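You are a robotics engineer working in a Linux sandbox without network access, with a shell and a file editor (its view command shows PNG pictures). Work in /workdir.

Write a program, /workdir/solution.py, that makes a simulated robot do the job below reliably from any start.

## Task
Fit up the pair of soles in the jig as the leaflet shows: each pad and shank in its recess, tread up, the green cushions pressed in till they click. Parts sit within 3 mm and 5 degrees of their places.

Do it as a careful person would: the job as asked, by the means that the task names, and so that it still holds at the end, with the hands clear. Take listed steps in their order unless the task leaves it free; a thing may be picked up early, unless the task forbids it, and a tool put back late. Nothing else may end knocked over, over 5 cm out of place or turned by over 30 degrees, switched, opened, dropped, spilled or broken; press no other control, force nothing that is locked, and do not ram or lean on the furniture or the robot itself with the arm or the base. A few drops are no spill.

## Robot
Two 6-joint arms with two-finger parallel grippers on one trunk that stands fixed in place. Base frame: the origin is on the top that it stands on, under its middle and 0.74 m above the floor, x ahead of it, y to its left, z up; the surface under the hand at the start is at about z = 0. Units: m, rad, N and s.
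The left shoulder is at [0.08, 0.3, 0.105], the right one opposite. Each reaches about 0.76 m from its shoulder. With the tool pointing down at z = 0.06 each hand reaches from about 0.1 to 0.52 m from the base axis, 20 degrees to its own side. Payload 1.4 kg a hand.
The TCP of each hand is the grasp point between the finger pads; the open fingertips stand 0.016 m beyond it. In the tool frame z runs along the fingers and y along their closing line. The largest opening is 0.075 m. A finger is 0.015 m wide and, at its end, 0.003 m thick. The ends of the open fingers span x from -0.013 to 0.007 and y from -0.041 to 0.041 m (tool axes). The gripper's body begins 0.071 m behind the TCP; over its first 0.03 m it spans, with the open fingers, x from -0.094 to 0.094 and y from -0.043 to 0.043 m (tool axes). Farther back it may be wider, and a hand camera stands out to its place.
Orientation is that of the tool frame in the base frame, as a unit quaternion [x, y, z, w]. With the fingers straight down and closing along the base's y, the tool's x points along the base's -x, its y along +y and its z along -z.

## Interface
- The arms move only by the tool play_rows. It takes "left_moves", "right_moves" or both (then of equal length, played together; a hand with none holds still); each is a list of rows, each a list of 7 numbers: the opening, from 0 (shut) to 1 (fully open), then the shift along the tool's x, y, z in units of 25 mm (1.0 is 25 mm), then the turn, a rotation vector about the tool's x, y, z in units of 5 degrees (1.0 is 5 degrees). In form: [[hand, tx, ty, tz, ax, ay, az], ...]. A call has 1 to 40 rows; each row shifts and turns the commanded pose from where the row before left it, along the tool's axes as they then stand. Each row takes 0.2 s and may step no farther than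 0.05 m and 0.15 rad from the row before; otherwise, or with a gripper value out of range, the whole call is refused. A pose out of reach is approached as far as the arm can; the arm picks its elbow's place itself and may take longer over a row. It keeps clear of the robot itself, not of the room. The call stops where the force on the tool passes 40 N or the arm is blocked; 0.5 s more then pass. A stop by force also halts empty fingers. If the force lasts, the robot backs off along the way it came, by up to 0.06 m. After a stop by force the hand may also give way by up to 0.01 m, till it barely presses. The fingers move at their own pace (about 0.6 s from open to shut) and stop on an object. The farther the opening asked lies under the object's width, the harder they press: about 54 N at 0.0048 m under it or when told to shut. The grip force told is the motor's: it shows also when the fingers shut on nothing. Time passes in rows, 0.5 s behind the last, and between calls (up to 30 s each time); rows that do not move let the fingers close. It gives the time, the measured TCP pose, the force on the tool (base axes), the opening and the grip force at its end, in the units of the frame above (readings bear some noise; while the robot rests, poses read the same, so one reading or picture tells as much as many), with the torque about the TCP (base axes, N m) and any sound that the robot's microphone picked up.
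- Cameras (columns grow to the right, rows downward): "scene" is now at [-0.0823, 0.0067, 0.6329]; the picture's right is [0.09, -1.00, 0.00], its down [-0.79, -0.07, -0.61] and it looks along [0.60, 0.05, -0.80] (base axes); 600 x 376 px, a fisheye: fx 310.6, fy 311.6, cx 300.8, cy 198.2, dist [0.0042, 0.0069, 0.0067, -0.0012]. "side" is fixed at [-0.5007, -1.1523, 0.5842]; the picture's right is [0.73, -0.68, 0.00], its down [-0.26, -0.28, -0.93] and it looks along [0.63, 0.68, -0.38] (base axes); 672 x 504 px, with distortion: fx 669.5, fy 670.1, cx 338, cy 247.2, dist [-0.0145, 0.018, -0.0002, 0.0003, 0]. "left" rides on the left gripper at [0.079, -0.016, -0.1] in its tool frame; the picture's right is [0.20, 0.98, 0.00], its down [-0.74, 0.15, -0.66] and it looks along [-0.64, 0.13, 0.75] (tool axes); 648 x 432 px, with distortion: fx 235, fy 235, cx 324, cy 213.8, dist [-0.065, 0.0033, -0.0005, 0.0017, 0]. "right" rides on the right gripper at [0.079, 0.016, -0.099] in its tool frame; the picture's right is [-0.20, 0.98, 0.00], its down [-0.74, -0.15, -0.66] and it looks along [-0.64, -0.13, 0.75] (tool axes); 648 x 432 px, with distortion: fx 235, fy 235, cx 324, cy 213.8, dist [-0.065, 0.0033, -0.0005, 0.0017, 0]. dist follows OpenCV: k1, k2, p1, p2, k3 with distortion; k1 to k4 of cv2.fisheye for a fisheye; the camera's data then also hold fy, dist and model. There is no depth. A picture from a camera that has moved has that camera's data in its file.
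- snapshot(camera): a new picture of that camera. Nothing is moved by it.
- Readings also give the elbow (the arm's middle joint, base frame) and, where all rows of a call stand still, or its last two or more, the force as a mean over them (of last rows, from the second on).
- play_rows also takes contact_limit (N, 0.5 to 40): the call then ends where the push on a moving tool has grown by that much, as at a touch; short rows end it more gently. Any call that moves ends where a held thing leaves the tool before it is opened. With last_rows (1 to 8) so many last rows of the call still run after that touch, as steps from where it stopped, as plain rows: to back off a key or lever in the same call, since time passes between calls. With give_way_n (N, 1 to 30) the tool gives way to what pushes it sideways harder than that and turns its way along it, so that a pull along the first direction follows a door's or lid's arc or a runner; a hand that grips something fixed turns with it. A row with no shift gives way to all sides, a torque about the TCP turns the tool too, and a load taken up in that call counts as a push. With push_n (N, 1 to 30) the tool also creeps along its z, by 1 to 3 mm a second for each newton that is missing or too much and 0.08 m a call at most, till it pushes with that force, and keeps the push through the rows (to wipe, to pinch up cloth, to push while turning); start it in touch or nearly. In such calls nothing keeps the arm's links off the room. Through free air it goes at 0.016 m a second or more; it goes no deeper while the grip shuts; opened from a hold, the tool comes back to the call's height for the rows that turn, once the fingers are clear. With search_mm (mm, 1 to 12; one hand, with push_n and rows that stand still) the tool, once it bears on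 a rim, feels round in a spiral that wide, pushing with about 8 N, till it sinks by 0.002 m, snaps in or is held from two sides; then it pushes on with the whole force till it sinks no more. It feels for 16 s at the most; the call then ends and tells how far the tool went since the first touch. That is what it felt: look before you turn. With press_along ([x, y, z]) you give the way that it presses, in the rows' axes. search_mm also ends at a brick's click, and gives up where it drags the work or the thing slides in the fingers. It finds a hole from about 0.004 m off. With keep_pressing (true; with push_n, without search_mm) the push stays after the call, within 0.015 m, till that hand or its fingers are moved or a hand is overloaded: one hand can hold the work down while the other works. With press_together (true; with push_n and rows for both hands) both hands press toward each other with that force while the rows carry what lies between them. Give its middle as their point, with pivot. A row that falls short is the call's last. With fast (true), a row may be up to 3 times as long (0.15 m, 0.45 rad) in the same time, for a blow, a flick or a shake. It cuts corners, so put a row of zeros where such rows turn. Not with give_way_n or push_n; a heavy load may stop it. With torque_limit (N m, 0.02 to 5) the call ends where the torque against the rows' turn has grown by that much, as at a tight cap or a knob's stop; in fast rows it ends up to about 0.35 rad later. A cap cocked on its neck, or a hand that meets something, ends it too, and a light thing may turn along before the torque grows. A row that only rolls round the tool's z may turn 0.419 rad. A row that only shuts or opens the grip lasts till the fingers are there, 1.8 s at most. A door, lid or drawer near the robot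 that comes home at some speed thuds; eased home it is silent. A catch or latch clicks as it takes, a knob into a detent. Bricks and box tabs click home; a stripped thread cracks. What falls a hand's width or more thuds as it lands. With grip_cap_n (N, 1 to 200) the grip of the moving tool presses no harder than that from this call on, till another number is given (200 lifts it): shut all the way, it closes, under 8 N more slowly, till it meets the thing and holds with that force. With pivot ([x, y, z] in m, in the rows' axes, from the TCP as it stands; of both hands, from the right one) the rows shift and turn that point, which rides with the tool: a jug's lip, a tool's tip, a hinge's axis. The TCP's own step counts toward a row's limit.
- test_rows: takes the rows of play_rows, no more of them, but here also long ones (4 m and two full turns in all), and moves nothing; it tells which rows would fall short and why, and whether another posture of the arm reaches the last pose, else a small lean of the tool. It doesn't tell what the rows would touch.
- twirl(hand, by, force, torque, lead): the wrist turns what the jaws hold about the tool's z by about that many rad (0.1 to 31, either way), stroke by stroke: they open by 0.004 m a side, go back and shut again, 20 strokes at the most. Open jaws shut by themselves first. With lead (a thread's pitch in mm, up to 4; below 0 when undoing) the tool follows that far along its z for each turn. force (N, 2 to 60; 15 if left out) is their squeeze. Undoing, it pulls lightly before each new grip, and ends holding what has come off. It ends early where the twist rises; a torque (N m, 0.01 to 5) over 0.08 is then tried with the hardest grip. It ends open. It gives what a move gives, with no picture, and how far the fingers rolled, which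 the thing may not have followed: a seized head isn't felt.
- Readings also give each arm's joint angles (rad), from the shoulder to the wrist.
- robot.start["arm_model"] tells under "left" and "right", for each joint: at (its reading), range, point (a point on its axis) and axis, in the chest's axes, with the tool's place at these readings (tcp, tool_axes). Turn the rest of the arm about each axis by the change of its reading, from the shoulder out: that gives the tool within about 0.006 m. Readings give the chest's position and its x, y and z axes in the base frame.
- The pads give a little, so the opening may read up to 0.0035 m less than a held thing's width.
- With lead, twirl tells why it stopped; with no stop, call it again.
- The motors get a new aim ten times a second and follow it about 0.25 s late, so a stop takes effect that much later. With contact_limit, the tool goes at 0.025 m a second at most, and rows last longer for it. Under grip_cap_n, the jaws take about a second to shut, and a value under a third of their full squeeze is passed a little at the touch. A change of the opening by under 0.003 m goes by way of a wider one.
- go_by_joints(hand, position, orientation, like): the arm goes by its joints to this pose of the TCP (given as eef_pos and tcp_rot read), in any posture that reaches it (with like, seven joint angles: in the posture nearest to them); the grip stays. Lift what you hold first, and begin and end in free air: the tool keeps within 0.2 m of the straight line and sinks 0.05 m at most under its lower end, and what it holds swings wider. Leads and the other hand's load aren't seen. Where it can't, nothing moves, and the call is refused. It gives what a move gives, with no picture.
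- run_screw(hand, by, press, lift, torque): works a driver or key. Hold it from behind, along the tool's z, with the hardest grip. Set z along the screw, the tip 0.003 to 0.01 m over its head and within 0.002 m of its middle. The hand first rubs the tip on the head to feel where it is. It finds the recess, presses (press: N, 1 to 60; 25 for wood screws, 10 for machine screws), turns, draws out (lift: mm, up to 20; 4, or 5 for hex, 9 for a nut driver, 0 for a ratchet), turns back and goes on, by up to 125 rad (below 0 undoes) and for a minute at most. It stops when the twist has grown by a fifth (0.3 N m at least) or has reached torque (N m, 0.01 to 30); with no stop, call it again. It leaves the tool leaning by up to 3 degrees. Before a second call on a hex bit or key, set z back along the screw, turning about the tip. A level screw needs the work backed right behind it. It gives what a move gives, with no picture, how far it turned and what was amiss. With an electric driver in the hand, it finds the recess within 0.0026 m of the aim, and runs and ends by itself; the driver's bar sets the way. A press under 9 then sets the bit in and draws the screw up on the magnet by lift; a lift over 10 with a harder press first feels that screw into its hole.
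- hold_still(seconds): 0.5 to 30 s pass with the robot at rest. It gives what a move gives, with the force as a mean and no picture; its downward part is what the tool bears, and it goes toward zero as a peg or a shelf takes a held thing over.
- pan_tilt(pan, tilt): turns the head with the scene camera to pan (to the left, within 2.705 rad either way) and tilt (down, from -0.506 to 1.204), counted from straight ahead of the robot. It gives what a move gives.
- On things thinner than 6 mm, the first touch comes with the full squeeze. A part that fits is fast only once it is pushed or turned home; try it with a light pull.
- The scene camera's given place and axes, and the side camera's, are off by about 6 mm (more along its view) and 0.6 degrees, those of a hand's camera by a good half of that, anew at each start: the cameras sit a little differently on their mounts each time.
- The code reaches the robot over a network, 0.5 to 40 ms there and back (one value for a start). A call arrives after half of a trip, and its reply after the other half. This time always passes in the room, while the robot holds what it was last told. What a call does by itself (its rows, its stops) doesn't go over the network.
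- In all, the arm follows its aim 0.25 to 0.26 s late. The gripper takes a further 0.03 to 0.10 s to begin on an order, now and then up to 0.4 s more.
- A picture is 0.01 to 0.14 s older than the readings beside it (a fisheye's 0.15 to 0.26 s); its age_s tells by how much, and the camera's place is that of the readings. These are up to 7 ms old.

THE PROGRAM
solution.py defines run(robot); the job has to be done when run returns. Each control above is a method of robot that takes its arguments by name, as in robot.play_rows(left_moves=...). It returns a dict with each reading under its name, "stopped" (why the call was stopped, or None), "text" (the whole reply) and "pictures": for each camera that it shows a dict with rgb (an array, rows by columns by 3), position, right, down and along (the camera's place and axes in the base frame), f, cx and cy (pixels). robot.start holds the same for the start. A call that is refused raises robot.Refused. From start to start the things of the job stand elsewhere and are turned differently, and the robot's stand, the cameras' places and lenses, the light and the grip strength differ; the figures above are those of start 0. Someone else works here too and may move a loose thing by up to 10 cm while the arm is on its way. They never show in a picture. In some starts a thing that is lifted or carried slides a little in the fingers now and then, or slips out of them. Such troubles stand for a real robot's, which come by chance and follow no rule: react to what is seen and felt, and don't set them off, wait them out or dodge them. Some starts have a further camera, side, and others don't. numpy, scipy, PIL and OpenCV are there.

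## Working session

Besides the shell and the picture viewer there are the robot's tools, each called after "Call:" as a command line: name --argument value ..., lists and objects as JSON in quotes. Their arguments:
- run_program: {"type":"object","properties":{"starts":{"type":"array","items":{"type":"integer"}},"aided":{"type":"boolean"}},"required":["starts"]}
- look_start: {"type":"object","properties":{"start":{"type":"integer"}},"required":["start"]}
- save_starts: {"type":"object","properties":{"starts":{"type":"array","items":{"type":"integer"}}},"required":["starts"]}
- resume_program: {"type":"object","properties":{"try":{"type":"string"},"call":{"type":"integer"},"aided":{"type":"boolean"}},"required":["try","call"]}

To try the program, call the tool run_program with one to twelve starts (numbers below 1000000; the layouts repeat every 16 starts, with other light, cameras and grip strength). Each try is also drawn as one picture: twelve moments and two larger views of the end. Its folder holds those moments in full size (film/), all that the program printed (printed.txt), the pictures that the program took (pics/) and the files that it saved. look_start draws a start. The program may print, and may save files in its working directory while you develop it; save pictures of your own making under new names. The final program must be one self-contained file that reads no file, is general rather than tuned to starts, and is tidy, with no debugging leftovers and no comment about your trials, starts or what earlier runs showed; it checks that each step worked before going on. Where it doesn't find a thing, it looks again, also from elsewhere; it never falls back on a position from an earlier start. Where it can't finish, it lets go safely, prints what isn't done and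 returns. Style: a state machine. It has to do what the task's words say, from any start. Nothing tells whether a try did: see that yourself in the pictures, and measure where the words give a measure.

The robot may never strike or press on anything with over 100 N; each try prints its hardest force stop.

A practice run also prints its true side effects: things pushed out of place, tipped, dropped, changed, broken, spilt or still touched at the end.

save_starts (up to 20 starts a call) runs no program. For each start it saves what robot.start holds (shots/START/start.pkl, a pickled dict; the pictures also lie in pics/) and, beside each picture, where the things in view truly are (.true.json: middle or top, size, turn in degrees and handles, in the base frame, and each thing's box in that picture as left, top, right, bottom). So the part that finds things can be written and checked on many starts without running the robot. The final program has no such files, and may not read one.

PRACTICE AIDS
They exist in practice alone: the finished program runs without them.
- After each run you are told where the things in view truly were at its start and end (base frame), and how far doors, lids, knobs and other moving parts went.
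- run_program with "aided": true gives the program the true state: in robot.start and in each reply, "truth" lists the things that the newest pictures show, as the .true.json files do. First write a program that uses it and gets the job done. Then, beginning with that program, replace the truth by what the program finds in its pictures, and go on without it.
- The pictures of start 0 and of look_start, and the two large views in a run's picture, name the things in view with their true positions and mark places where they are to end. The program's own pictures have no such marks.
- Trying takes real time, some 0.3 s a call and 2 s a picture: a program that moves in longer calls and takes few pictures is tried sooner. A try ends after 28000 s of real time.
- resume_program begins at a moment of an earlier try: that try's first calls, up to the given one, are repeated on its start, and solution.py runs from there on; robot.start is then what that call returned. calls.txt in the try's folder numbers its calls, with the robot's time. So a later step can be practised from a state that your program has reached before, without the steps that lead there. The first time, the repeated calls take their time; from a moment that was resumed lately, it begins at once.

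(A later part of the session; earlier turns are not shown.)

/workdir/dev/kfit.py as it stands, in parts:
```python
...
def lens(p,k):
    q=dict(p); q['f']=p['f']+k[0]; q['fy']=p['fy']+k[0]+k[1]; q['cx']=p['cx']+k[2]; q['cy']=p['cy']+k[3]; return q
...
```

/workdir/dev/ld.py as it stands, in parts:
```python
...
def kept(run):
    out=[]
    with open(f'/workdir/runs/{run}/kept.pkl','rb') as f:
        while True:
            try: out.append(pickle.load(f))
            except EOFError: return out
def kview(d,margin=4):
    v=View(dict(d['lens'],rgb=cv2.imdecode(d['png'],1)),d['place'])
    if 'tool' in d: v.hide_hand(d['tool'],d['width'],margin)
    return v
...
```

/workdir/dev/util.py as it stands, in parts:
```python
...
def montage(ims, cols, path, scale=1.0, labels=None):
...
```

Call:
run_program --starts '[28,20,24,22]' --aided true

```text
start 28: the program ran to its end; ended at 1540 s after 858 calls; force stops 0; side effects: none; picture: runs/023_start28/film.png
truly, at the start (base frame, m): right midsole middle [0.287, -0.056, 0.012], turned -85.0 degrees; heel pad middle [0.447, -0.792, 0.006], turned -164.0 degrees; shank middle [0.381, 0.167, 0.005], turned 57.0 degrees; right outer pad middle [0.16, -0.576, 0.006], turned -117.0 degrees; right inner pad middle [0.223, 0.15, 0.006], turned 133.0 degrees; right toe pad middle [0.222, 0.059, 0.006], turned 144.0 degrees; left midsole middle [0.366, -0.472, 0.012], turned -90.0 degrees; heel pad middle [0.404, 0.067, 0.006], turned -10.0 degrees; shank middle [0.637, -0.709, 0.005], turned -64.0 degrees; left outer pad middle [0.539, 0.072, 0.006], turned -137.0 degrees; left inner pad middle [0.423, -0.587, 0.006], turned 39.0 degrees; left toe pad middle [0.217, -0.749, 0.006], turned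 19.0 degrees; heel cushion middle [0.379, 0.231, 0.005], turned 18.0 degrees; heel cushion middle [0.549, -0.592, 0.005], turned 8.0 degrees
truly, at the end (base frame, m): right midsole middle [0.369, -0.214, 0.022], turned -90.0 degrees; heel pad middle [0.263, -0.328, 0.036], turned -90.0 degrees; shank middle [0.356, -0.207, 0.035], turned -91.0 degrees; right outer pad middle [0.414, -0.189, 0.036], turned -90.0 degrees; right inner pad middle [0.426, -0.237, 0.036], turned -90.0 degrees; right toe pad middle [0.472, -0.215, 0.036], turned -89.0 degrees; left midsole middle [0.37, -0.325, 0.022], turned -89.0 degrees; heel pad middle [0.263, -0.212, 0.036], turned -89.0 degrees; shank middle [0.356, -0.332, 0.035], turned -89.0 degrees; left outer pad middle [0.416, -0.349, 0.036], turned -90.0 degrees; left inner pad middle [0.427, -0.3, 0.036], turned -89.0 degrees; left toe pad middle [0.472, -0.322, 0.036], turned -90.0 degrees; heel cushion middle [0.309, -0.212, 0.035], turned 8.0 degrees; heel cushion middle [0.31, -0.328, 0.035], turned -1.0 degrees
both soles are fitted up

start 20: the program ran to its end; ended at 869 s after 305 calls; force stops 0; side effects: none; picture: runs/023_start20/film.png
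truly, at the start (base frame, m): right midsole middle [0.37, -0.076, 0.012], turned -88.0 degrees; heel pad middle [0.407, -0.642, 0.006], turned 137.0 degrees; shank middle [0.594, 0.148, 0.005], turned -47.0 degrees; right outer pad middle [0.151, -0.62, 0.006], turned -77.0 degrees; right inner pad middle [0.297, 0.216, 0.006], turned -168.0 degrees; right toe pad middle [0.352, 0.121, 0.006], turned 175.0 degrees; left midsole middle [0.16, -0.471, 0.012], turned 99.0 degrees; heel pad middle [0.434, 0.044, 0.006], turned 10.0 degrees; shank middle [0.379, -0.77, 0.005], turned -48.0 degrees; left outer pad middle [0.466, 0.208, 0.006], turned -57.0 degrees; left inner pad middle [0.648, -0.659, 0.006], turned 28.0 degrees; left toe pad middle [0.28, -0.803, 0.006], turned 87.0 degrees; heel cushion middle [0.14, -0.147, 0.005], turned -82.0 degrees; heel cushion middle [0.257, -0.623, 0.005], turned -165.0 degrees; leaflet middle [0.656, -0.154, 0.133], turned -88.0 degrees
truly, at the end (base frame, m): right midsole middle [0.337, -0.028, 0.012], turned -85.0 degrees; heel pad middle [0.407, -0.642, 0.006], turned 137.0 degrees; shank middle [0.594, 0.148, 0.005], turned -47.0 degrees; right outer pad middle [0.151, -0.62, 0.006], turned -77.0 degrees; right inner pad middle [0.297, 0.216, 0.006], turned -168.0 degrees; right toe pad middle [0.352, 0.121, 0.006], turned 175.0 degrees; left midsole middle [0.16, -0.471, 0.012], turned 99.0 degrees; heel pad middle [0.434, 0.044, 0.006], turned 10.0 degrees; shank middle [0.379, -0.77, 0.005], turned -48.0 degrees; left outer pad middle [0.466, 0.208, 0.006], turned -57.0 degrees; left inner pad middle [0.648, -0.659, 0.006], turned 28.0 degrees; left toe pad middle [0.28, -0.803, 0.006], turned 87.0 degrees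; heel cushion middle [0.14, -0.147, 0.005], turned -82.0 degrees; heel cushion middle [0.257, -0.623, 0.005], turned -165.0 degrees
fetch: neither arm can get at the right midsole
fetch: neither arm can get at the right midsole
fetch: neither arm can get at the right midsole
fetch: neither arm can get at the right midsole
fetch: neither arm can get at the right midsole
fetch: neither arm can get at the right midsole
fetch: neither arm can get at the right midsole
fetch: neither arm can get at the right midsole
fetch: neither arm can get at the right midsole
fetch: neither arm can get at the right midsole
fetch: neither arm can get at the right midsole
fetch: neither arm can get at the right midsole
fetch: neither arm can get at the right midsole
fetch: neither arm can get at the right midsole
fetch: neither arm can get at the right midsole
fetch: neither arm can get at the right midsole
fetch: neither arm can get at the right midsole
fetch: neither arm can get at the right midsole
fetch: neither arm can get at the right midsole
fetch: neither arm can get at the right midsole
fetch: neither arm can get at the right midsole
fetch: neither arm can get at the right midsole
fetch: neither arm can get at the right midsole
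fetch: neither arm can get at the right midsole
fetch: neither arm can get at the right midsole
fetch: neither arm can get at the right midsole
fetch: neither arm can get at the right midsole
fetch: neither arm can get at the right midsole
fetch: neither arm can get at the right midsole
fetch: neither arm can get at the right midsole
not done: left midsole not in place, right midsole not in place, left shank not in place, right shank not in place, left cushion not in place, right cushion not in place, left toe pad not in place, right toe pad not in place, left inner pad not in place, right inner pad not in place, left outer pad not in place, right outer pad not in place, left heel pad not in place, right heel pad not in place

start 24: the program ran to its end; ended at 1863 s after 818 calls; force stops 0; side effects: none; picture: runs/023_start24/film.png
truly, at the start (base frame, m): right midsole middle [0.377, 0.269, 0.012], turned -87.0 degrees; heel pad middle [0.408, -0.366, 0.006], turned -158.0 degrees; shank middle [0.31, 0.367, 0.005], turned 124.0 degrees; right inner pad middle [0.292, 0.461, 0.006], turned -27.0 degrees; right toe pad middle [0.133, 0.217, 0.006], turned 98.0 degrees; left midsole middle [0.33, -0.15, 0.012], turned 95.0 degrees; heel pad middle [0.551, 0.416, 0.006], turned 68.0 degrees; shank middle [0.553, -0.257, 0.005], turned 102.0 degrees; left outer pad middle [0.409, 0.45, 0.006], turned -89.0 degrees; left inner pad middle [0.313, -0.293, 0.006], turned -133.0 degrees; left toe pad middle [0.459, -0.267, 0.006], turned 138.0 degrees; heel cushion middle [0.548, 0.331, 0.005], turned -103.0 degrees; heel cushion middle [0.543, -0.338, 0.005], turned -118.0 degrees; leaflet middle [0.653, 0.016, 0.133], turned -90.0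 degrees
truly, at the end (base frame, m): right midsole middle [0.369, 0.085, 0.022], turned -90.0 degrees; heel pad middle [0.262, -0.028, 0.036], turned -90.0 degrees; shank middle [0.356, 0.091, 0.035], turned -90.0 degrees; right outer pad middle [0.416, 0.11, 0.036], turned -90.0 degrees; right inner pad middle [0.427, 0.061, 0.036], turned -90.0 degrees; right toe pad middle [0.133, 0.217, 0.006], turned 98.0 degrees; left midsole middle [0.369, -0.025, 0.022], turned -90.0 degrees; heel pad middle [0.262, 0.088, 0.036], turned -90.0 degrees; shank middle [0.356, -0.032, 0.035], turned -91.0 degrees; left outer pad middle [0.415, -0.049, 0.036], turned -88.0 degrees; left inner pad middle [0.426, -0.001, 0.036], turned -90.0 degrees; left toe pad middle [0.471, -0.023, 0.036], turned -90.0 degrees; heel cushion middle [0.309, 0.088, 0.035], turned -104.0 degrees; heel cushion middle [0.309, -0.028, 0.035], turned -119.0 degrees; heel clamp plate middle [0.185, -0.88, 0.015], turned -90.0 degrees; plate rest middle [0.255, -0.88, 0.006], turned -90.0 degrees
pick: the right arm fell short: out of reach
pick: the right arm fell short: out of reach
pick: the right arm fell short: out of reach
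pick: the right arm fell short: out of reach
pick: the right arm fell short: out of reach
pick: the right arm fell short: out of reach
pick: the right arm fell short: out of reach
pick: the right arm fell short: out of reach
pick: the right arm fell short: out of reach
pick: the right arm fell short: out of reach
pick: the right arm fell short: out of reach
pick: the right arm fell short: out of reach
pick: the right arm fell short: out of reach
pick: the right arm fell short: out of reach
pick: the right arm fell short: out of reach
pick: the right arm fell short: out of reach
pick: the right arm fell short: out of reach
pick: the right arm fell short: out of reach
pick: the right arm fell short: out of reach
pick: the right arm fell short: out of reach
pick: the right arm fell short: out of reach
pick: the right arm fell short: out of reach
pick: the right arm fell short: out of reach
pick: the right arm fell short: out of reach
pick: the right arm fell short: out of reach
pick: the right arm fell short: out of reach
pick: the right arm fell short: out of reach
pick: the right arm fell short: out of reach
pick: the right arm fell short: out of reach
pick: the right arm fell short: out of reach
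not done: right toe pad not in place

start 22: the program ran to its end; ended at 989 s after 368 calls; force stops 0; side effects: none; picture: runs/023_start22/film.png
truly, at the start (base frame, m): right midsole middle [0.408, -0.083, 0.012], turned 84.0 degrees; heel pad middle [0.63, -0.671, 0.006], turned -129.0 degrees; shank middle [0.474, 0.05, 0.005], turned -114.0 degrees; right outer pad middle [0.197, -0.583, 0.006], turned -111.0 degrees; right inner pad middle [0.285, 0.042, 0.006], turned 164.0 degrees; right toe pad middle [0.214, -0.065, 0.006], turned -59.0 degrees; left midsole middle [0.16, -0.477, 0.012], turned 89.0 degrees; heel pad middle [0.357, 0.08, 0.006], turned -110.0 degrees; shank middle [0.392, -0.447, 0.005], turned 177.0 degrees; left outer pad middle [0.277, 0.177, 0.006], turned -79.0 degrees; left inner pad middle [0.358, -0.589, 0.006], turned -173.0 degrees; left toe pad middle [0.101, -0.621, 0.006], turned -85.0 degrees; heel cushion middle [0.582, 0.118, 0.005], turned -87.0 degrees; heel cushion middle [0.538, -0.527, 0.005], turned -173.0 degrees; leaflet middle [0.664, -0.251, 0.133], turned -89.0 degrees
truly, at the end (base frame, m): right midsole middle [0.408, -0.083, 0.012], turned 84.0 degrees; heel pad middle [0.63, -0.671, 0.006], turned -129.0 degrees; shank middle [0.474, 0.05, 0.005], turned -114.0 degrees; right outer pad middle [0.197, -0.583, 0.006], turned -111.0 degrees; right inner pad middle [0.285, 0.042, 0.006], turned 164.0 degrees; right toe pad middle [0.214, -0.065, 0.006], turned -59.0 degrees; left midsole middle [0.16, -0.477, 0.012], turned 89.0 degrees; heel pad middle [0.357, 0.08, 0.006], turned -110.0 degrees; shank middle [0.392, -0.447, 0.005], turned 177.0 degrees; left outer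 pad middle [0.277, 0.177, 0.006], turned -79.0 degrees; left inner pad middle [0.358, -0.589, 0.006], turned -173.0 degrees; left toe pad middle [0.101, -0.621, 0.006], turned -85.0 degrees; heel cushion middle [0.582, 0.118, 0.005], turned -87.0 degrees; heel cushion middle [0.538, -0.527, 0.005], turned -173.0 degrees
fetch: neither arm can get at the right midsole
fetch: neither arm can get at the right midsole
fetch: neither arm can get at the right midsole
fetch: neither arm can get at the right midsole
fetch: neither arm can get at the right midsole
fetch: neither arm can get at the right midsole
fetch: neither arm can get at the right midsole
fetch: neither arm can get at the right midsole
fetch: neither arm can get at the right midsole
fetch: neither arm can get at the right midsole
fetch: neither arm can get at the right midsole
fetch: neither arm can get at the right midsole
fetch: neither arm can get at the right midsole
fetch: neither arm can get at the right midsole
fetch: neither arm can get at the right midsole
fetch: neither arm can get at the right midsole
fetch: neither arm can get at the right midsole
fetch: neither arm can get at the right midsole
fetch: neither arm can get at the right midsole
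fetch: neither arm can get at the right midsole
fetch: neither arm can get at the right midsole
fetch: neither arm can get at the right midsole
fetch: neither arm can get at the right midsole
fetch: neither arm can get at the right midsole
fetch: neither arm can get at the right midsole
fetch: neither arm can get at the right midsole
fetch: neither arm can get at the right midsole
fetch: neither arm can get at the right midsole
fetch: neither arm can get at the right midsole
fetch: neither arm can get at the right midsole
not done: left midsole not in place, right midsole not in place, left shank not in place, right shank not in place, left cushion not in place, right cushion not in place, left toe pad not in place, right toe pad not in place, left inner pad not in place, right inner pad not in place, left outer pad not in place, right outer pad not in place, left heel pad not in place, right heel pad not in place
```

```bash
cd /workdir; for s in 20 22; do grep -v "settle\|surprise\|doubt\|jig fit\|pic " runs/023_start$s/log.txt | sed -n 6,52p | cut -c1-170; echo; done; grep -B8 -A6 -m1 "out of reach" runs/023_start24/log.txt | cut -c1-330
```

```text
[ 145.5]    leaflet 0.73643714
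[ 145.5] CK 63 choose None
[ 145.5] CK 63 survey None
[ 149.9]    midsole 0.63 [ 0.3366 -0.0238]
[ 149.9]    midsole 0.79 [ 0.3396 -0.0298]
[ 149.9]    new cushion [ 0.1424 -0.1479]
[ 149.9]    new cushion [ 0.2588 -0.6243]
[ 149.9]    new toe pad [ 0.2817 -0.8048]
[ 149.9]    new toe pad [0.3524 0.1202]
[ 149.9]    new inner pad [0.2999 0.2149]
[ 149.9]    new inner pad [ 0.6504 -0.6589]
[ 149.9]    new outer pad [ 0.1683 -0.6235]
[ 149.9]    new outer pad [0.4661 0.2075]
[ 149.9]    new shank [ 0.3822 -0.7729]
[ 149.9]    new heel pad [ 0.4066 -0.6445]
[ 149.9]    new heel pad [0.4336 0.044 ]
[ 149.9]    new shank [0.5953 0.148 ]
[ 158.8] CK 72 choose None
[ 158.8] CK 72 find right midsole
[ 166.4]    match right midsole 0.97 1.0 [ 0.3382 -0.0299  0.0003] -84.9 [ -0.1  -1.4   0.3   2.2 -16.1   1.6]
[ 166.4] CK 74 plan right midsole
[ 166.4] plan right midsole None
[ 166.4] CK 74 fetch right midsole
[ 166.4] SETBACK fetch neither arm can get at the right midsole
[ 166.4] CK 74 recover right midsole
[ 167.5] CK 75 choose right midsole
[ 167.5] CK 75 find right midsole
[ 168.5]    match right midsole 0.96 1.0 [ 0.3379 -0.0296  0.0004] -84.8 [-0.3 -0.3  0.1 -0.2  0.4  1.3]
[ 168.5] CK 77 plan right midsole
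[ 168.5] plan right midsole None
[ 168.5] CK 77 fetch right midsole
[ 168.5] SETBACK fetch neither arm can get at the right midsole
[ 168.5] CK 77 recover right midsole
[ 175.1] CK 79 choose right midsole
[ 175.1] CK 79 find left midsole
[ 180.3]    match left midsole 0.36 1.0 [ 0.3364 -0.0318 -0.0089] -87.3 [   8.    -0.6   -8.9  -59.7 -133.6   -5.8]
[ 180.3]    match left midsole 0.35 1.0 [ 0.3366 -0.0319 -0.0079] -87.3 [   8.    -0.4   -7.9  -50.6 -143.3   -5.2]
[ 180.3]    match left midsole 0.34 1.0 [ 0.3402 -0.0248  0.0114] -85.4 [ 1.1  3.5 11.4 78.8  0.5 27.3]
[ 185.2]    match left midsole 0.44 1.0 [ 0.3207 -0.0382  0.0249] -85.6 [  13.6  -16.7   24.9  -58.4 -322.1   24.8]
[ 185.2]    match left midsole 0.44 1.0 [ 0.3212 -0.0382  0.0243] -85.6 [  13.6  -16.1   24.3  -56.5 -322.4   24.7]
[ 185.2]    match left midsole 0.44 1.0 [ 0.3199 -0.0383  0.0257] -85.6 [  13.6  -17.4   25.7  -60.8 -323.8   24.8]
[ 192.6]    match left midsole 0.39 1.0 [ 0.3369 -0.0236 -0.0026] -84.8 [ -0.2   0.3  -2.6 -31.7  -6.1  37.7]
[ 192.6]    match left midsole 0.4 1.0 [ 0.3364 -0.0229 -0.0041] -84.5 [ -1.   -0.1  -4.1 -42.8  -6.7  44. ]
[ 192.6]    match left midsole 0.36 1.0 [ 0.3398 -0.0306  0.0087] -87.2 [  6.9   2.9   8.7  29.4 -42.2  -2.8]
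[ 192.6] CK 85 choose left midsole
[ 192.6] CK 85 find right midsole
[ 197.3]    match right midsole 0.98 0.95 [ 0.339  -0.0282  0.0012] -84.9 [-1.3  1.3  0.8  2.9 23.8 -0.5]

[ 140.6]    leaflet 0.6178163
[ 140.6] CK 60 choose None
[ 140.6] CK 60 survey None
[ 145.0]    midsole 0.59 [ 0.4076 -0.0866]
[ 145.0]    midsole 0.76 [ 0.4076 -0.0836]
[ 145.0]    new cushion [ 0.5395 -0.5269]
[ 145.0]    new cushion [0.5791 0.1168]
[ 145.0]    new toe pad [ 0.2167 -0.0671]
[ 145.0]    new inner pad [0.2862 0.0411]
[ 145.0]    new inner pad [ 0.3619 -0.5933]
[ 145.0]    new outer pad [ 0.2004 -0.5877]
[ 145.0]    new outer pad [0.2763 0.1757]
[ 145.0]    new heel pad [0.3584 0.0764]
[ 145.0]    new shank [ 0.3959 -0.4512]
[ 145.0]    new shank [0.4749 0.0484]
[ 145.0]    new heel pad [ 0.6348 -0.6731]
[ 153.9] CK 69 choose None
[ 153.9] CK 69 find left midsole
[ 161.2]    match left midsole 0.36 1.0 [ 0.4076 -0.0867 -0.0008] 83.2 [-0.1 -0.  -0.8 -7.7  0.5 38.5]
[ 161.2]    match left midsole 0.36 1.0 [ 0.4075 -0.0868 -0.0004] 83.2 [-0.2  0.  -0.4 -3.8  5.9 38. ]
[ 161.2]    match left midsole 0.31 1.0 [ 0.4027 -0.0823  0.0142] 82.0 [  3.5   5.5  14.2  61.9 -60.8  17.7]
[ 166.2]    match left midsole 0.25 1.0 [ 0.3864 -0.094   0.0236] 83.3 [-10.6  19.7  23.6 114.9 375.3  39.1]
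[ 166.2]    match left midsole 0.38 1.0 [ 0.4045 -0.0874  0.0004] 83.1 [-1.3  2.9  0.4 -2.3 13.6 36.6]
[ 166.2]    match left midsole 0.32 1.0 [ 0.3892 -0.0886  0.0137] 83.1 [-4.9 17.9 13.7 -5.4 95.2 36.2]
[ 173.6]    match left midsole 0.37 1.0 [ 0.4079 -0.0871  0.0022] 83.6 [-0.4 -0.4  2.2  4.6  5.8 45.4]
[ 173.6]    match left midsole 0.36 1.0 [ 0.4138 -0.0821 -0.007 ] 82.2 [  5.4  -5.4  -7.  -31.6 -23.6  20.7]
[ 173.6]    match left midsole 0.32 1.0 [ 0.397  -0.0955  0.018 ] 85.6 [-10.4   9.   18.   51.   52.9  80.5]
[ 173.6] CK 75 choose left midsole
[ 173.6] CK 75 find right midsole
[ 176.5]    match right midsole 0.97 1.0 [ 0.4094 -0.0834  0.0009] 84.7 [ 0.4 -1.8  0.9 -2.9 -6.1 11.4]
[ 176.5]    midsole 0.62 [ 0.4111 -0.0862]
[ 176.5] CK 77 plan right midsole
[ 176.5] plan right midsole None
[ 176.5] CK 77 fetch right midsole
[ 176.5] SETBACK fetch neither arm can get at the right midsole
[ 176.5] CK 77 recover right midsole
[ 178.5] CK 78 choose right midsole
[ 178.5] CK 78 find left midsole
[ 179.5]    match left midsole 0.36 1.0 [ 0.4136 -0.082  -0.0081] 81.9 [  4.5  -1.8  -8.1 -33.  -29.4  16.1]
[ 179.5]    match left midsole 0.37 1.0 [ 0.4076 -0.0874  0.0018] 83.5 [-1.7  3.3  1.8  7.3  3.7 43.6]
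[ 179.5]    match left midsole 0.32 1.0 [ 0.3966 -0.0961  0.0178] 85.5 [-12.   12.8  17.8  51.5  57.   77.7]
[ 184.4]    match left midsole 0.38 1.0 [ 0.4108 -0.0807 -0.0112] 81.9 [  5.4   1.2 -11.2 -42.  -44.4  15.5]
[ 184.4]    match left midsole 0.39 1.0 [ 0.4073 -0.087  -0.0005] 83.4 [-1.3  3.7 -0.5  2.8 -0.6 41.7]
[ 184.4]    match left midsole 0.37 1.0 [ 0.4019 -0.0967  0.0177] 85.9 [-11.8   7.4  17.7  75.7  43.8  85.3]
[ 190.5]    match left midsole 0.41 0.89 [ 0.4071 -0.0865  0.0028] 83.2 [-0.9  3.9  2.8  6.5 -0.2 38.9]
[ 190.5]    match left midsole 0.41 0.89 [ 0.4072 -0.0865  0.0028] 83.2 [-0.9  3.9  2.8  6.3 -0.1 38.9]
[ 190.5]    match left midsole 0.34 0.85 [ 0.3926 -0.092   0.0194] 84.5 [-8.6 17.3 19.4 44.  71.  61.4]

[ 496.1] CK 254 find toe pad
[ 499.7]    pic 72 find
[ 499.7]    match right toe pad 0.82 1.0 [0.1342 0.2181 0.    ] 97.2 [   1.    -0.2    0.     0.    -0.  1696.8]
[ 499.7] CK 256 plan right toe pad
[ 499.7] plan right toe pad ('right', np.float64(-30.0), False, array([0.32, 0.2 ]))
[ 499.7] CK 256 pick right toe pad
[ 515.7]    pic 73 pick
[ 515.7]    match right toe pad 0.86 1.0 [0.1338 0.2204 0.    ] 97.2 [ 2.3  0.1  0.  -0.  -0.  -0.5]
[ 516.5] !! None ["right hand out of reach, approached as far as the arm can: row 1 (row 1: the arm would meet the robot's body; short by 0.008 m and 0.017 rad)"]
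[ 516.5] take over [ 1.3459  0.7402  1.098   0.9039  0.4297 -0.794 ] [ 1.3459  0.7433  0.9936  1.0052  0.4297 -0.794 ]
[ 517.2]    now [-0.0007 -0.0016  0.0216 -0.0369 -0.0002 -0.0001]
[ 517.2] SETBACK pick the right arm fell short: out of reach
[ 517.2] CK 263 recover right toe pad
[ 518.0] CK 264 choose right toe pad
[ 518.0] CK 264 find right toe pad
```

```bash
cd /workdir/dev; python - <<'E'
from ld import *
ims=[]
for run in ('023_start20','023_start22'):
    K=kept(run); ds=[d for d in K if d['tag']=='survey'][:3]
    ims+=[kview(d).lens['rgb'] for d in (ds[0],ds[2])]
montage(ims,2,'/workdir/v/a.png',1.3)
E
grep "push\|down \[\|SETBACK\|TRIAL\|held\|sits\|press " ../runs/023_start28/log.txt | cut -c1-200
```

```text
[ 173.7]    held 0.96 0.41 1 [-0.9  0.1  0.   0.4  1.9  5.9] ([0.364, -0.47, 0.04], -89.0, 0, [0.028, 0.052]) 0.02823530955836088
[ 178.5]    held 0.96 0.41 1 [-0.  -0.  -0.   0.3  0.9  0.7] ([0.368, -0.326, 0.04], -90.0, 0, [0.027, 0.053]) 0.02857204928971012
[ 193.7]    sits 0.96 0.69 [1.  0.5 0.3 1.8 1.1 1.4]
[ 206.9]    held 0.97 0.39 1 [-0.8  0.  -0.4 -0.2 -0.5 -6.1] ([0.287, -0.055, 0.042], -85.0, 0, [0.029, 0.055]) 0.030152591450695175
[ 211.9]    held 0.96 0.39 1 [-0.1  0.  -0.1  0.1  2.9  0.4] ([0.368, -0.215, 0.039], -91.0, 1, [0.025, 0.052]) 0.027078305171923524
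[ 227.2]    sits 0.96 0.77 [1.4 0.2 0.2 1.7 2.3 6.5]
[ 255.2]    held 0.84 0.61 1 [ 0.1 -0.  -0.   0.  -0.   1.6] ([0.382, 0.167, 0.036], 57.0, 0, [0.031, 0.041]) 0.0310576191761721
[ 290.4]    held 0.77 0.56 1 [-0.4 -0.6 -0.  -0.   0.   6.4] ([0.359, 0.019, 0.036], 41.0, 0, [0.031, 0.041]) 0.03105678175047355
[ 311.1] TRIAL right shank 45 [ -0.1   0.4   0.3  11.5   3.2 -12.6] ([0.358, -0.209, 0.035], -91.0, 0, [0.03, 0.04])
[ 314.1]    sits right shank 1.1 0.98 ([0.358, -0.209, 0.035], -91.0, 0, [0.03, 0.04])
[ 321.6] push right [-0.0686  0.0184  0.    ] [-0.5682  1.3107  0.5832  0.3425  0.1182 -1.6708] ([0.637, -0.709, 0.005], -64.0, 0, [0.0, 0.01])
[ 333.8]    down [ 1.1 -0.1 -0.4] ([0.637, -0.709, 0.005], -64.0, 0, [0.0, 0.01])
[ 337.8]    pushed [4.8 0.8 4.8] ([0.585, -0.69, 0.005], -56.0, 0, [0.0, 0.01])
[ 342.8] push right [-0.0537  0.0537  0.    ] [-0.6037  1.1768  0.6802  0.61    0.0999 -1.7054] ([0.585, -0.69, 0.005], -56.0, 0, [0.0, 0.01])
[ 350.3]    down [ 0.1 -0.4 -3.4] ([0.585, -0.69, 0.005], -56.0, 0, [0.0, 0.01])
[ 354.4]    pushed [ 2.5 -0.9  2.6] ([0.545, -0.644, 0.005], -51.0, 0, [0.0, 0.01])
[ 374.0]    held 0.92 0.75 1 [-0.8 -0.4  0.   0.  -0.   7.6] ([0.542, -0.638, 0.039], -51.0, 1, [0.033, 0.044]) 0.03395247595203527
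[ 403.0]    held 0.83 0.58 1 [  1.5  -0.6  -0.   -0.    0.  -21.4] ([0.343, -0.524, 0.035], -42.0, 0, [0.029, 0.04]) 0.029551012661869467
[ 421.8] TRIAL left shank 135 [-0.2 -0.3  0.2  7.3  5.6  6.1] ([0.357, -0.331, 0.035], -90.0, 1, [0.03, 0.04])
[ 424.4]    sits left shank 1.3 0.9 ([0.357, -0.331, 0.035], -90.0, 0, [0.03, 0.04])
[ 441.2]    held 0.48 0.74 15 [-0.7  0.9 -0.1  0.  -0.  -0. ] ([0.546, -0.589, 0.037], 8.0, 1, [0.032, 0.043]) 0.032662241652063544
[ 466.7]    held 0.66 0.6 15 [ 1.  -0.1 -0.  -0.   0.  -0. ] ([0.393, -0.441, 0.034], 0.0, 2, [0.029, 0.04]) 0.028605362220754632
[ 484.8] TRIAL left cushion 285 [-0.6  1.6  0.2  2.8 -0.1 -8.5] ([0.309, -0.328, 0.036], -2.0, 2, [0.03, 0.041])
[ 487.9]    sits left cushion 1.0 1.0 ([0.309, -0.328, 0.035], -2.0, 0, [0.03, 0.04])
[ 487.9] CK 250 press left cushion
[ 494.1]    press 5 [-1.0, 0.2, 8.9] [ 1.1 -0.5 -0.6  2.9  3.2  1.8] ([0.309, -0.328, 0.035], -2.0, 0, [0.03, 0.04])
[ 515.3]    held 0.76 0.65 1 [-1.2  1.2  0.   0.   0.  -0. ] ([0.381, 0.234, 0.037], 17.0, 2, [0.031, 0.042]) 0.031011630879795873
[ 550.8]    held 0.69 0.6 15 [ 1.3  0.   0.   0.   0.  -0. ] ([0.337, -0.001, 0.036], 9.0, 1, [0.031, 0.041]) 0.03061070773240039
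[ 569.6] TRIAL right cushion 285 [  0.3   0.8   0.1  13.6  -1.2 -14.2] ([0.309, -0.213, 0.036], 8.0, 1, [0.03, 0.041])
[ 572.2]    sits right cushion 1.1 1.0 ([0.309, -0.213, 0.035], 8.0, 0, [0.03, 0.04])
[ 572.2] CK 302 press right cushion
[ 577.9]    press 5 [3.1, 0.8, 9.1] [ 0.9 -0.  -0.3  1.5 -4.3 -2.6] ([0.309, -0.213, 0.035], 8.0, 0, [0.03, 0.04])
[ 596.6]    held 0.86 0.58 1 [-0.4  1.9 -0.   0.   0.  13.2] ([0.22, 0.055, 0.034], 145.0, 0, [0.029, 0.04]) 0.028403107661207017
[ 620.3] TRIAL right toe pad 345 [-0.7 -0.1 -0.2  4.5  3.1 17.2] ([0.472, -0.217, 0.036], -90.0, 0, [0.03, 0.042])
[ 623.1]    sits right toe pad 1.0 0.9 ([0.472, -0.217, 0.036], -90.0, 0, [0.03, 0.041])
[ 647.0]    held 0.85 0.66 1 [-0.2  0.2 -0.   0.  -0.  11.1] ([0.405, 0.067, 0.037], -11.0, 0, [0.031, 0.043]) 0.0318371372705679
[ 687.0]    held 0.87 0.66 1 [-0.6  1.5 -0.  -0.   0.  11.4] ([0.338, -0.06, 0.036], -140.0, 1, [0.029, 0.042]) 0.028996594415561818
[ 705.9] TRIAL right heel pad 225 [-1.7  0.8 -0.2 10.8 10.7  8.2] ([0.263, -0.21, 0.037], -90.0, 1, [0.031, 0.043])
[ 708.9]    sits right heel pad 0.8 0.92 ([0.263, -0.211, 0.036], -90.0, 0, [0.03, 0.041])
[ 755.6]    held 0.86 0.61 1 [-0.1  0.3 -0.   0.   0.   4.3] ([0.218, 0.149, 0.033], 134.0, 0, [0.028, 0.039]) 0.026267992273759817
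[ 779.1] TRIAL right inner pad 150 [ -0.2  -0.2   0.6  19.1  -0.1 -13.8] ([0.427, -0.237, 0.036], -91.0, 1, [0.03, 0.042])
[ 782.5]    sits right inner pad 0.8 1.0 ([0.427, -0.237, 0.036], -91.0, 0, [0.03, 0.041])
[ 809.2]    held 0.71 0.64 15 [ 0.7 -0.7 -0.  -0.   0.  11.5] ([0.536, 0.075, 0.035], -137.0, 0, [0.03, 0.041]) 0.030236069320546587
[ 860.4]    held 0.68 0.54 15 [  1.6  -0.1   0.   -0.   -0.  -10.2] ([0.436, -0.063, 0.035], -141.0, 0, [0.029, 0.041]) 0.029680830099053566
[ 880.0] TRIAL left outer pad 225 [ 0.2 -0.3  1.1 10.9  2.8  0.3] ([0.414, -0.349, 0.037], -90.0, 1, [0.031, 0.042])
[ 882.9]    sits left outer pad 2.1 0.87 ([0.415, -0.35, 0.036], -90.0, 0, [0.03, 0.041])
[ 901.2]    held 0.83 0.65 1 [-0.2  0.3 -0.   0.   0.   2.7] ([0.423, -0.586, 0.034], 39.0, 0, [0.028, 0.039]) 0.02741368398129958
[ 927.1] TRIAL left inner pad 225 [-0.9  0.3 -0.5  6.6 -4.7 11.4] ([0.426, -0.301, 0.036], -90.0, 1, [0.03, 0.041])
[ 930.1]    sits left inner pad 1.1 1.0 ([0.426, -0.301, 0.036], -90.0, 0, [0.03, 0.041])
[ 948.2]    held 0.71 0.65 15 [-1.2  0.3 -0.   0.   0.   7.5] ([0.161, -0.577, 0.031], -117.0, 0, [0.025, 0.037]) 0.025063242252075887
[ 970.0] TRIAL right outer pad 315 [ -0.1  -0.3   2.5   7.4   3.1 -10.3] ([0.415, -0.189, 0.038], -91.0, 1, [0.032, 0.044])
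[ 987.1] TRIAL right outer pad 240 [-0.  -0.3  0.8 24.4 -4.6 -4.6] ([0.415, -0.189, 0.036], -90.0, 2, [0.03, 0.042])
[ 989.7]    sits right outer pad 1.5 0.89 ([0.414, -0.189, 0.036], -90.0, 0, [0.03, 0.041])
[1009.6]    held 0.76 0.71 8 [-1.3 -0.8 -0.   0.  -0.  13.8] ([0.217, -0.751, 0.03], 20.0, 0, [0.024, 0.036]) 0.024211753686813053
[1031.8] TRIAL left toe pad 195 [ -0.6   0.3   0.9  16.2  -4.4 -12.9] ([0.472, -0.322, 0.036], -90.0, 1, [0.03, 0.042])
[1034.4]    sits left toe pad 1.4 1.0 ([0.472, -0.322, 0.036], -90.0, 0, [0.03, 0.041])
[1461.3]    held 0.9 0.75 1 [-0.3  3.9 -0.  -0.   0.  27.7] ([0.445, -0.784, 0.036], -168.0, 1, [0.03, 0.042]) 0.028844001656598
[1505.2]    held 0.86 0.61 1 [-0.1 -0.6 -0.  -0.   0.   6.1] ([0.335, -0.535, 0.031], -124.0, 0, [0.025, 0.036]) 0.025155318263337893
[1525.8] TRIAL left heel pad 315 [-0.2 -0.1  0.8  9.8 -0.6 -2.8] ([0.263, -0.328, 0.037], -90.0, 1, [0.031, 0.042])
[1529.5]    sits left heel pad 1.7 1.0 ([0.263, -0.328, 0.036], -90.0, 0, [0.03, 0.041])
[1532.3]    sits right heel pad 1.2 1.0 ([0.263, -0.212, 0.036], -89.0, 0, [0.03, 0.041])
[1532.3]    sits right shank 1.2 1.0 ([0.356, -0.207, 0.035], -91.0, 0, [0.03, 0.04])
[1532.3]    sits right outer pad 2.2 1.0 ([0.414, -0.189, 0.036], -90.0, 0, [0.03, 0.041])
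[1532.3]    sits right inner pad 0.6 1.0 ([0.426, -0.237, 0.036], -90.0, 0, [0.03, 0.041])
[1532.3]    sits right toe pad 2.2 1.0 ([0.472, -0.215, 0.036], -89.0, 0, [0.03, 0.041])
[1532.3]    sits left heel pad 0.5 0.5 ([0.263, -0.328, 0.036], -90.0, 0, [0.03, 0.041])
[1534.7]    sits left heel pad 0.9 1.0 ([0.263, -0.328, 0.036], -90.0, 0, [0.03, 0.041])
[1534.7]    sits left shank 1.4 1.0 ([0.356, -0.332, 0.035], -89.0, 0, [0.03, 0.04])
[1534.7]    sits left outer pad 2.5 1.0 ([0.416, -0.349, 0.036], -90.0, 0, [0.03, 0.041])
[1534.7]    sits left inner pad 0.6 0.68 ([0.427, -0.3, 0.036], -89.0, 0, [0.03, 0.041])
[1534.7]    sits left toe pad 2.0 0.74 ([0.472, -0.322, 0.036], -90.0, 0, [0.03, 0.041])
```

View /workdir/v/a.png

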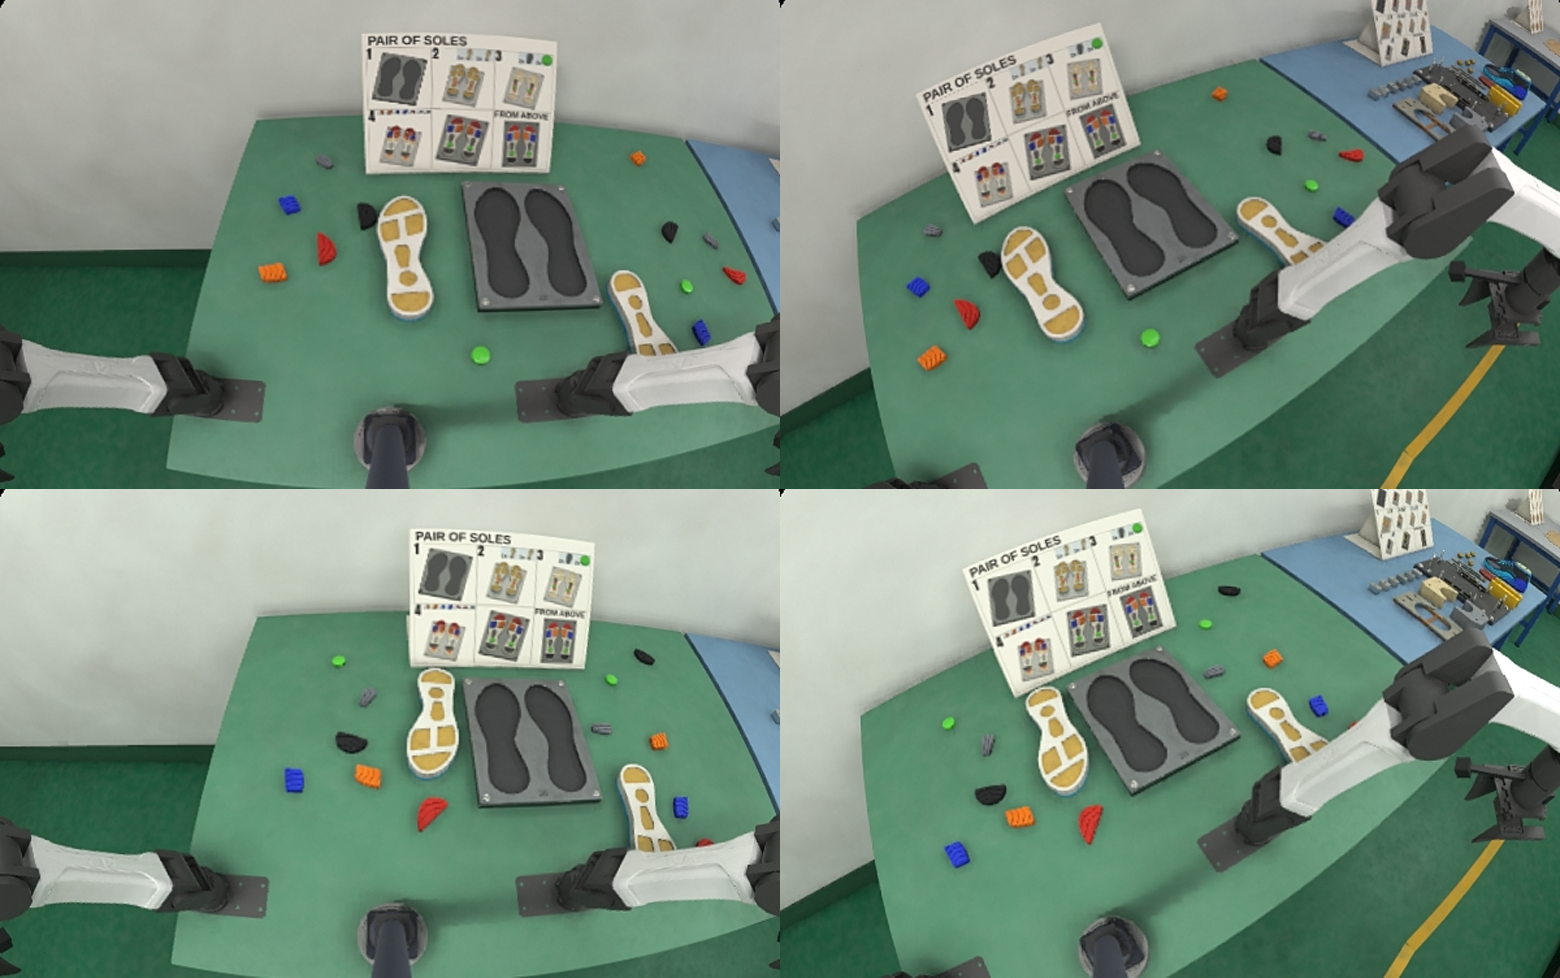

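```bash
cd /workdir; awk '{t=substr($0,2,6)+0; if (t>1034 && t<1462) print}' runs/023_start28/log.txt | grep -v "settle" | cut -c1-150 | awk 'NR<34 || NR%9==0' | head -60; grep "new " runs/023_start28/log.txt | cut -c1-80 | head -30
```

```text
[1034.4] CK 575 check left toe pad
[1034.4]    pic 132 check
[1034.4]    place 0.92 0.81 [-1.7 -0.   0.  -0.2  0.  11.7]
[1034.4]    sits left toe pad 1.4 1.0 ([0.472, -0.322, 0.036], -90.0, 0, [0.03, 0.041])
[1034.4] CK 576 choose left toe pad
[1034.4] CK 576 find heel pad
[1039.3]    pic 133 find
[1039.3]    match left heel pad 0.86 1.0 [ 0.4497 -0.791   0.    ] -163.9 [    2.4     0.7     0.     -0.     -0.  -2860.8]
[1039.3] CK 578 plan left heel pad
[1039.3] plan left heel pad ('right', np.float64(-42.0), False, array([ 0.34, -0.54]))
[1039.3] CK 578 pick left heel pad
[1046.1]    pic 134 pick
[1046.1]    match left heel pad 0.64 1.0 [ 0.4513 -0.7882  0.    ] -175.2 [  -2.3   -2.2   -0.     0.    -0.  -197.9]
[1046.1]    match left heel pad 0.66 1.0 [ 0.4459 -0.7898 -0.    ] -151.8 [  3.3  -2.2  -0.   -0.    0.  211.6]
[1046.1] CK 581 find left heel pad
[1051.7]    pic 135 find
[1051.7]    match left heel pad 0.82 1.0 [ 0.4492 -0.7909  0.    ] -163.0 [  -2.4    2.6    0.    -0.    -0.  -195.1]
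[1051.7] CK 584 plan left heel pad
[1051.7] plan left heel pad ('right', np.float64(-42.0), False, array([ 0.34, -0.54]))
[1051.7] CK 584 pick left heel pad
[1058.5]    pic 136 pick
[1058.5]    match left heel pad 0.68 1.0 [ 0.451  -0.7891  0.    ] -174.4 [  -2.2   -1.3    0.     0.    -0.  -199.5]
[1058.5] CK 587 find left heel pad
[1063.7]    pic 137 find
[1063.7]    match left heel pad 0.85 1.0 [ 0.449  -0.7908  0.    ] -163.1 [  2.1   1.6   0.    0.    0.  197.7]
[1063.7] CK 590 plan left heel pad
[1063.7] plan left heel pad ('right', np.float64(-42.0), False, array([ 0.34, -0.54]))
[1063.7] CK 590 pick left heel pad
[1070.3]    pic 138 pick
[1070.3]    match left heel pad 0.66 1.0 [ 0.4511 -0.7893  0.    ] -174.9 [  -2.5   -0.9   -0.     0.    -0.  -205.9]
[1070.3] CK 593 find left heel pad
[1075.8]    pic 139 find
[1075.8]    match left heel pad 0.83 1.0 [ 0.4488 -0.7907  0.    ] -163.1 [  2.4   1.2  -0.   -0.   -0.  205. ]
[1075.8] CK 596 pick left heel pad
[1094.8]    pic 142 pick
[1106.6]    match left heel pad 0.68 1.0 [ 0.451  -0.7894 -0.    ] -174.6 [  -2.1   -0.8   -0.     0.    -0.  -202.1]
[1118.6] CK 617 find left heel pad
[1130.5] CK 623 find left heel pad
[1148.1]    pic 151 find
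[1160.7]    pic 153 find
[1172.8]    match left heel pad 0.84 1.0 [ 0.4492 -0.7908 -0.    ] -163.2 [  1.9   1.3  -0.   -0.    0.  195. ]
[1185.1] CK 650 plan left heel pad
[1197.3] plan left heel pad ('right', np.float64(-42.0), False, array([ 0.34, -0.54]))
[1209.7] CK 662 pick left heel pad
[1228.8]    pic 164 pick
[1241.0]    match left heel pad 0.7 1.0 [ 0.4512 -0.7896 -0.    ] -173.7 [  -2.1   -0.5   -0.     0.    -0.  -173.8]
[1253.4] CK 683 find left heel pad
[1270.7]    pic 171 find
[1283.0]    match left heel pad 0.86 1.0 [ 0.4494 -0.7905 -0.    ] -163.2 [  1.7   1.3   0.   -0.    0.  191. ]
[1295.6] CK 704 plan left heel pad
[1308.0] plan left heel pad ('right', np.float64(-42.0), False, array([ 0.34, -0.54]))
[1320.3] CK 716 pick left heel pad
[1339.2]    pic 182 pick
[1351.5]    match left heel pad 0.66 1.0 [ 0.451 -0.789 -0.   ] -175.1 [  -2.3   -1.1   -0.     0.    -0.  -209.1]
[1363.7] CK 737 find left heel pad
[1381.3]    pic 189 find
[1393.8]    pic 191 find
[1405.8]    match left heel pad 0.85 1.0 [ 0.4492 -0.7908 -0.    ] -163.2 [  2.    1.7  -0.   -0.    0.  207.3]
[1418.1] CK 764 plan left heel pad
[1430.3] plan left heel pad ('right', np.float64(-42.0), False, array([ 0.34, -0.54]))
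[ 148.4]    new cushion [0.3804 0.2319]
[ 148.4]    new cushion [ 0.5487 -0.5908]
[ 148.4]    new toe pad [ 0.2178 -0.7486]
[ 148.4]    new toe pad [0.2224 0.0588]
[ 148.4]    new inner pad [0.2243 0.149 ]
[ 148.4]    new inner pad [ 0.4246 -0.5864]
[ 148.4]    new outer pad [ 0.1605 -0.578 ]
[ 148.4]    new outer pad [0.5413 0.073 ]
[ 148.4]    new shank [0.3821 0.1679]
[ 148.4]    new heel pad [0.4051 0.0692]
[ 148.4]    new heel pad [ 0.4473 -0.7916]
[ 148.4]    new shank [ 0.6384 -0.7074]
```

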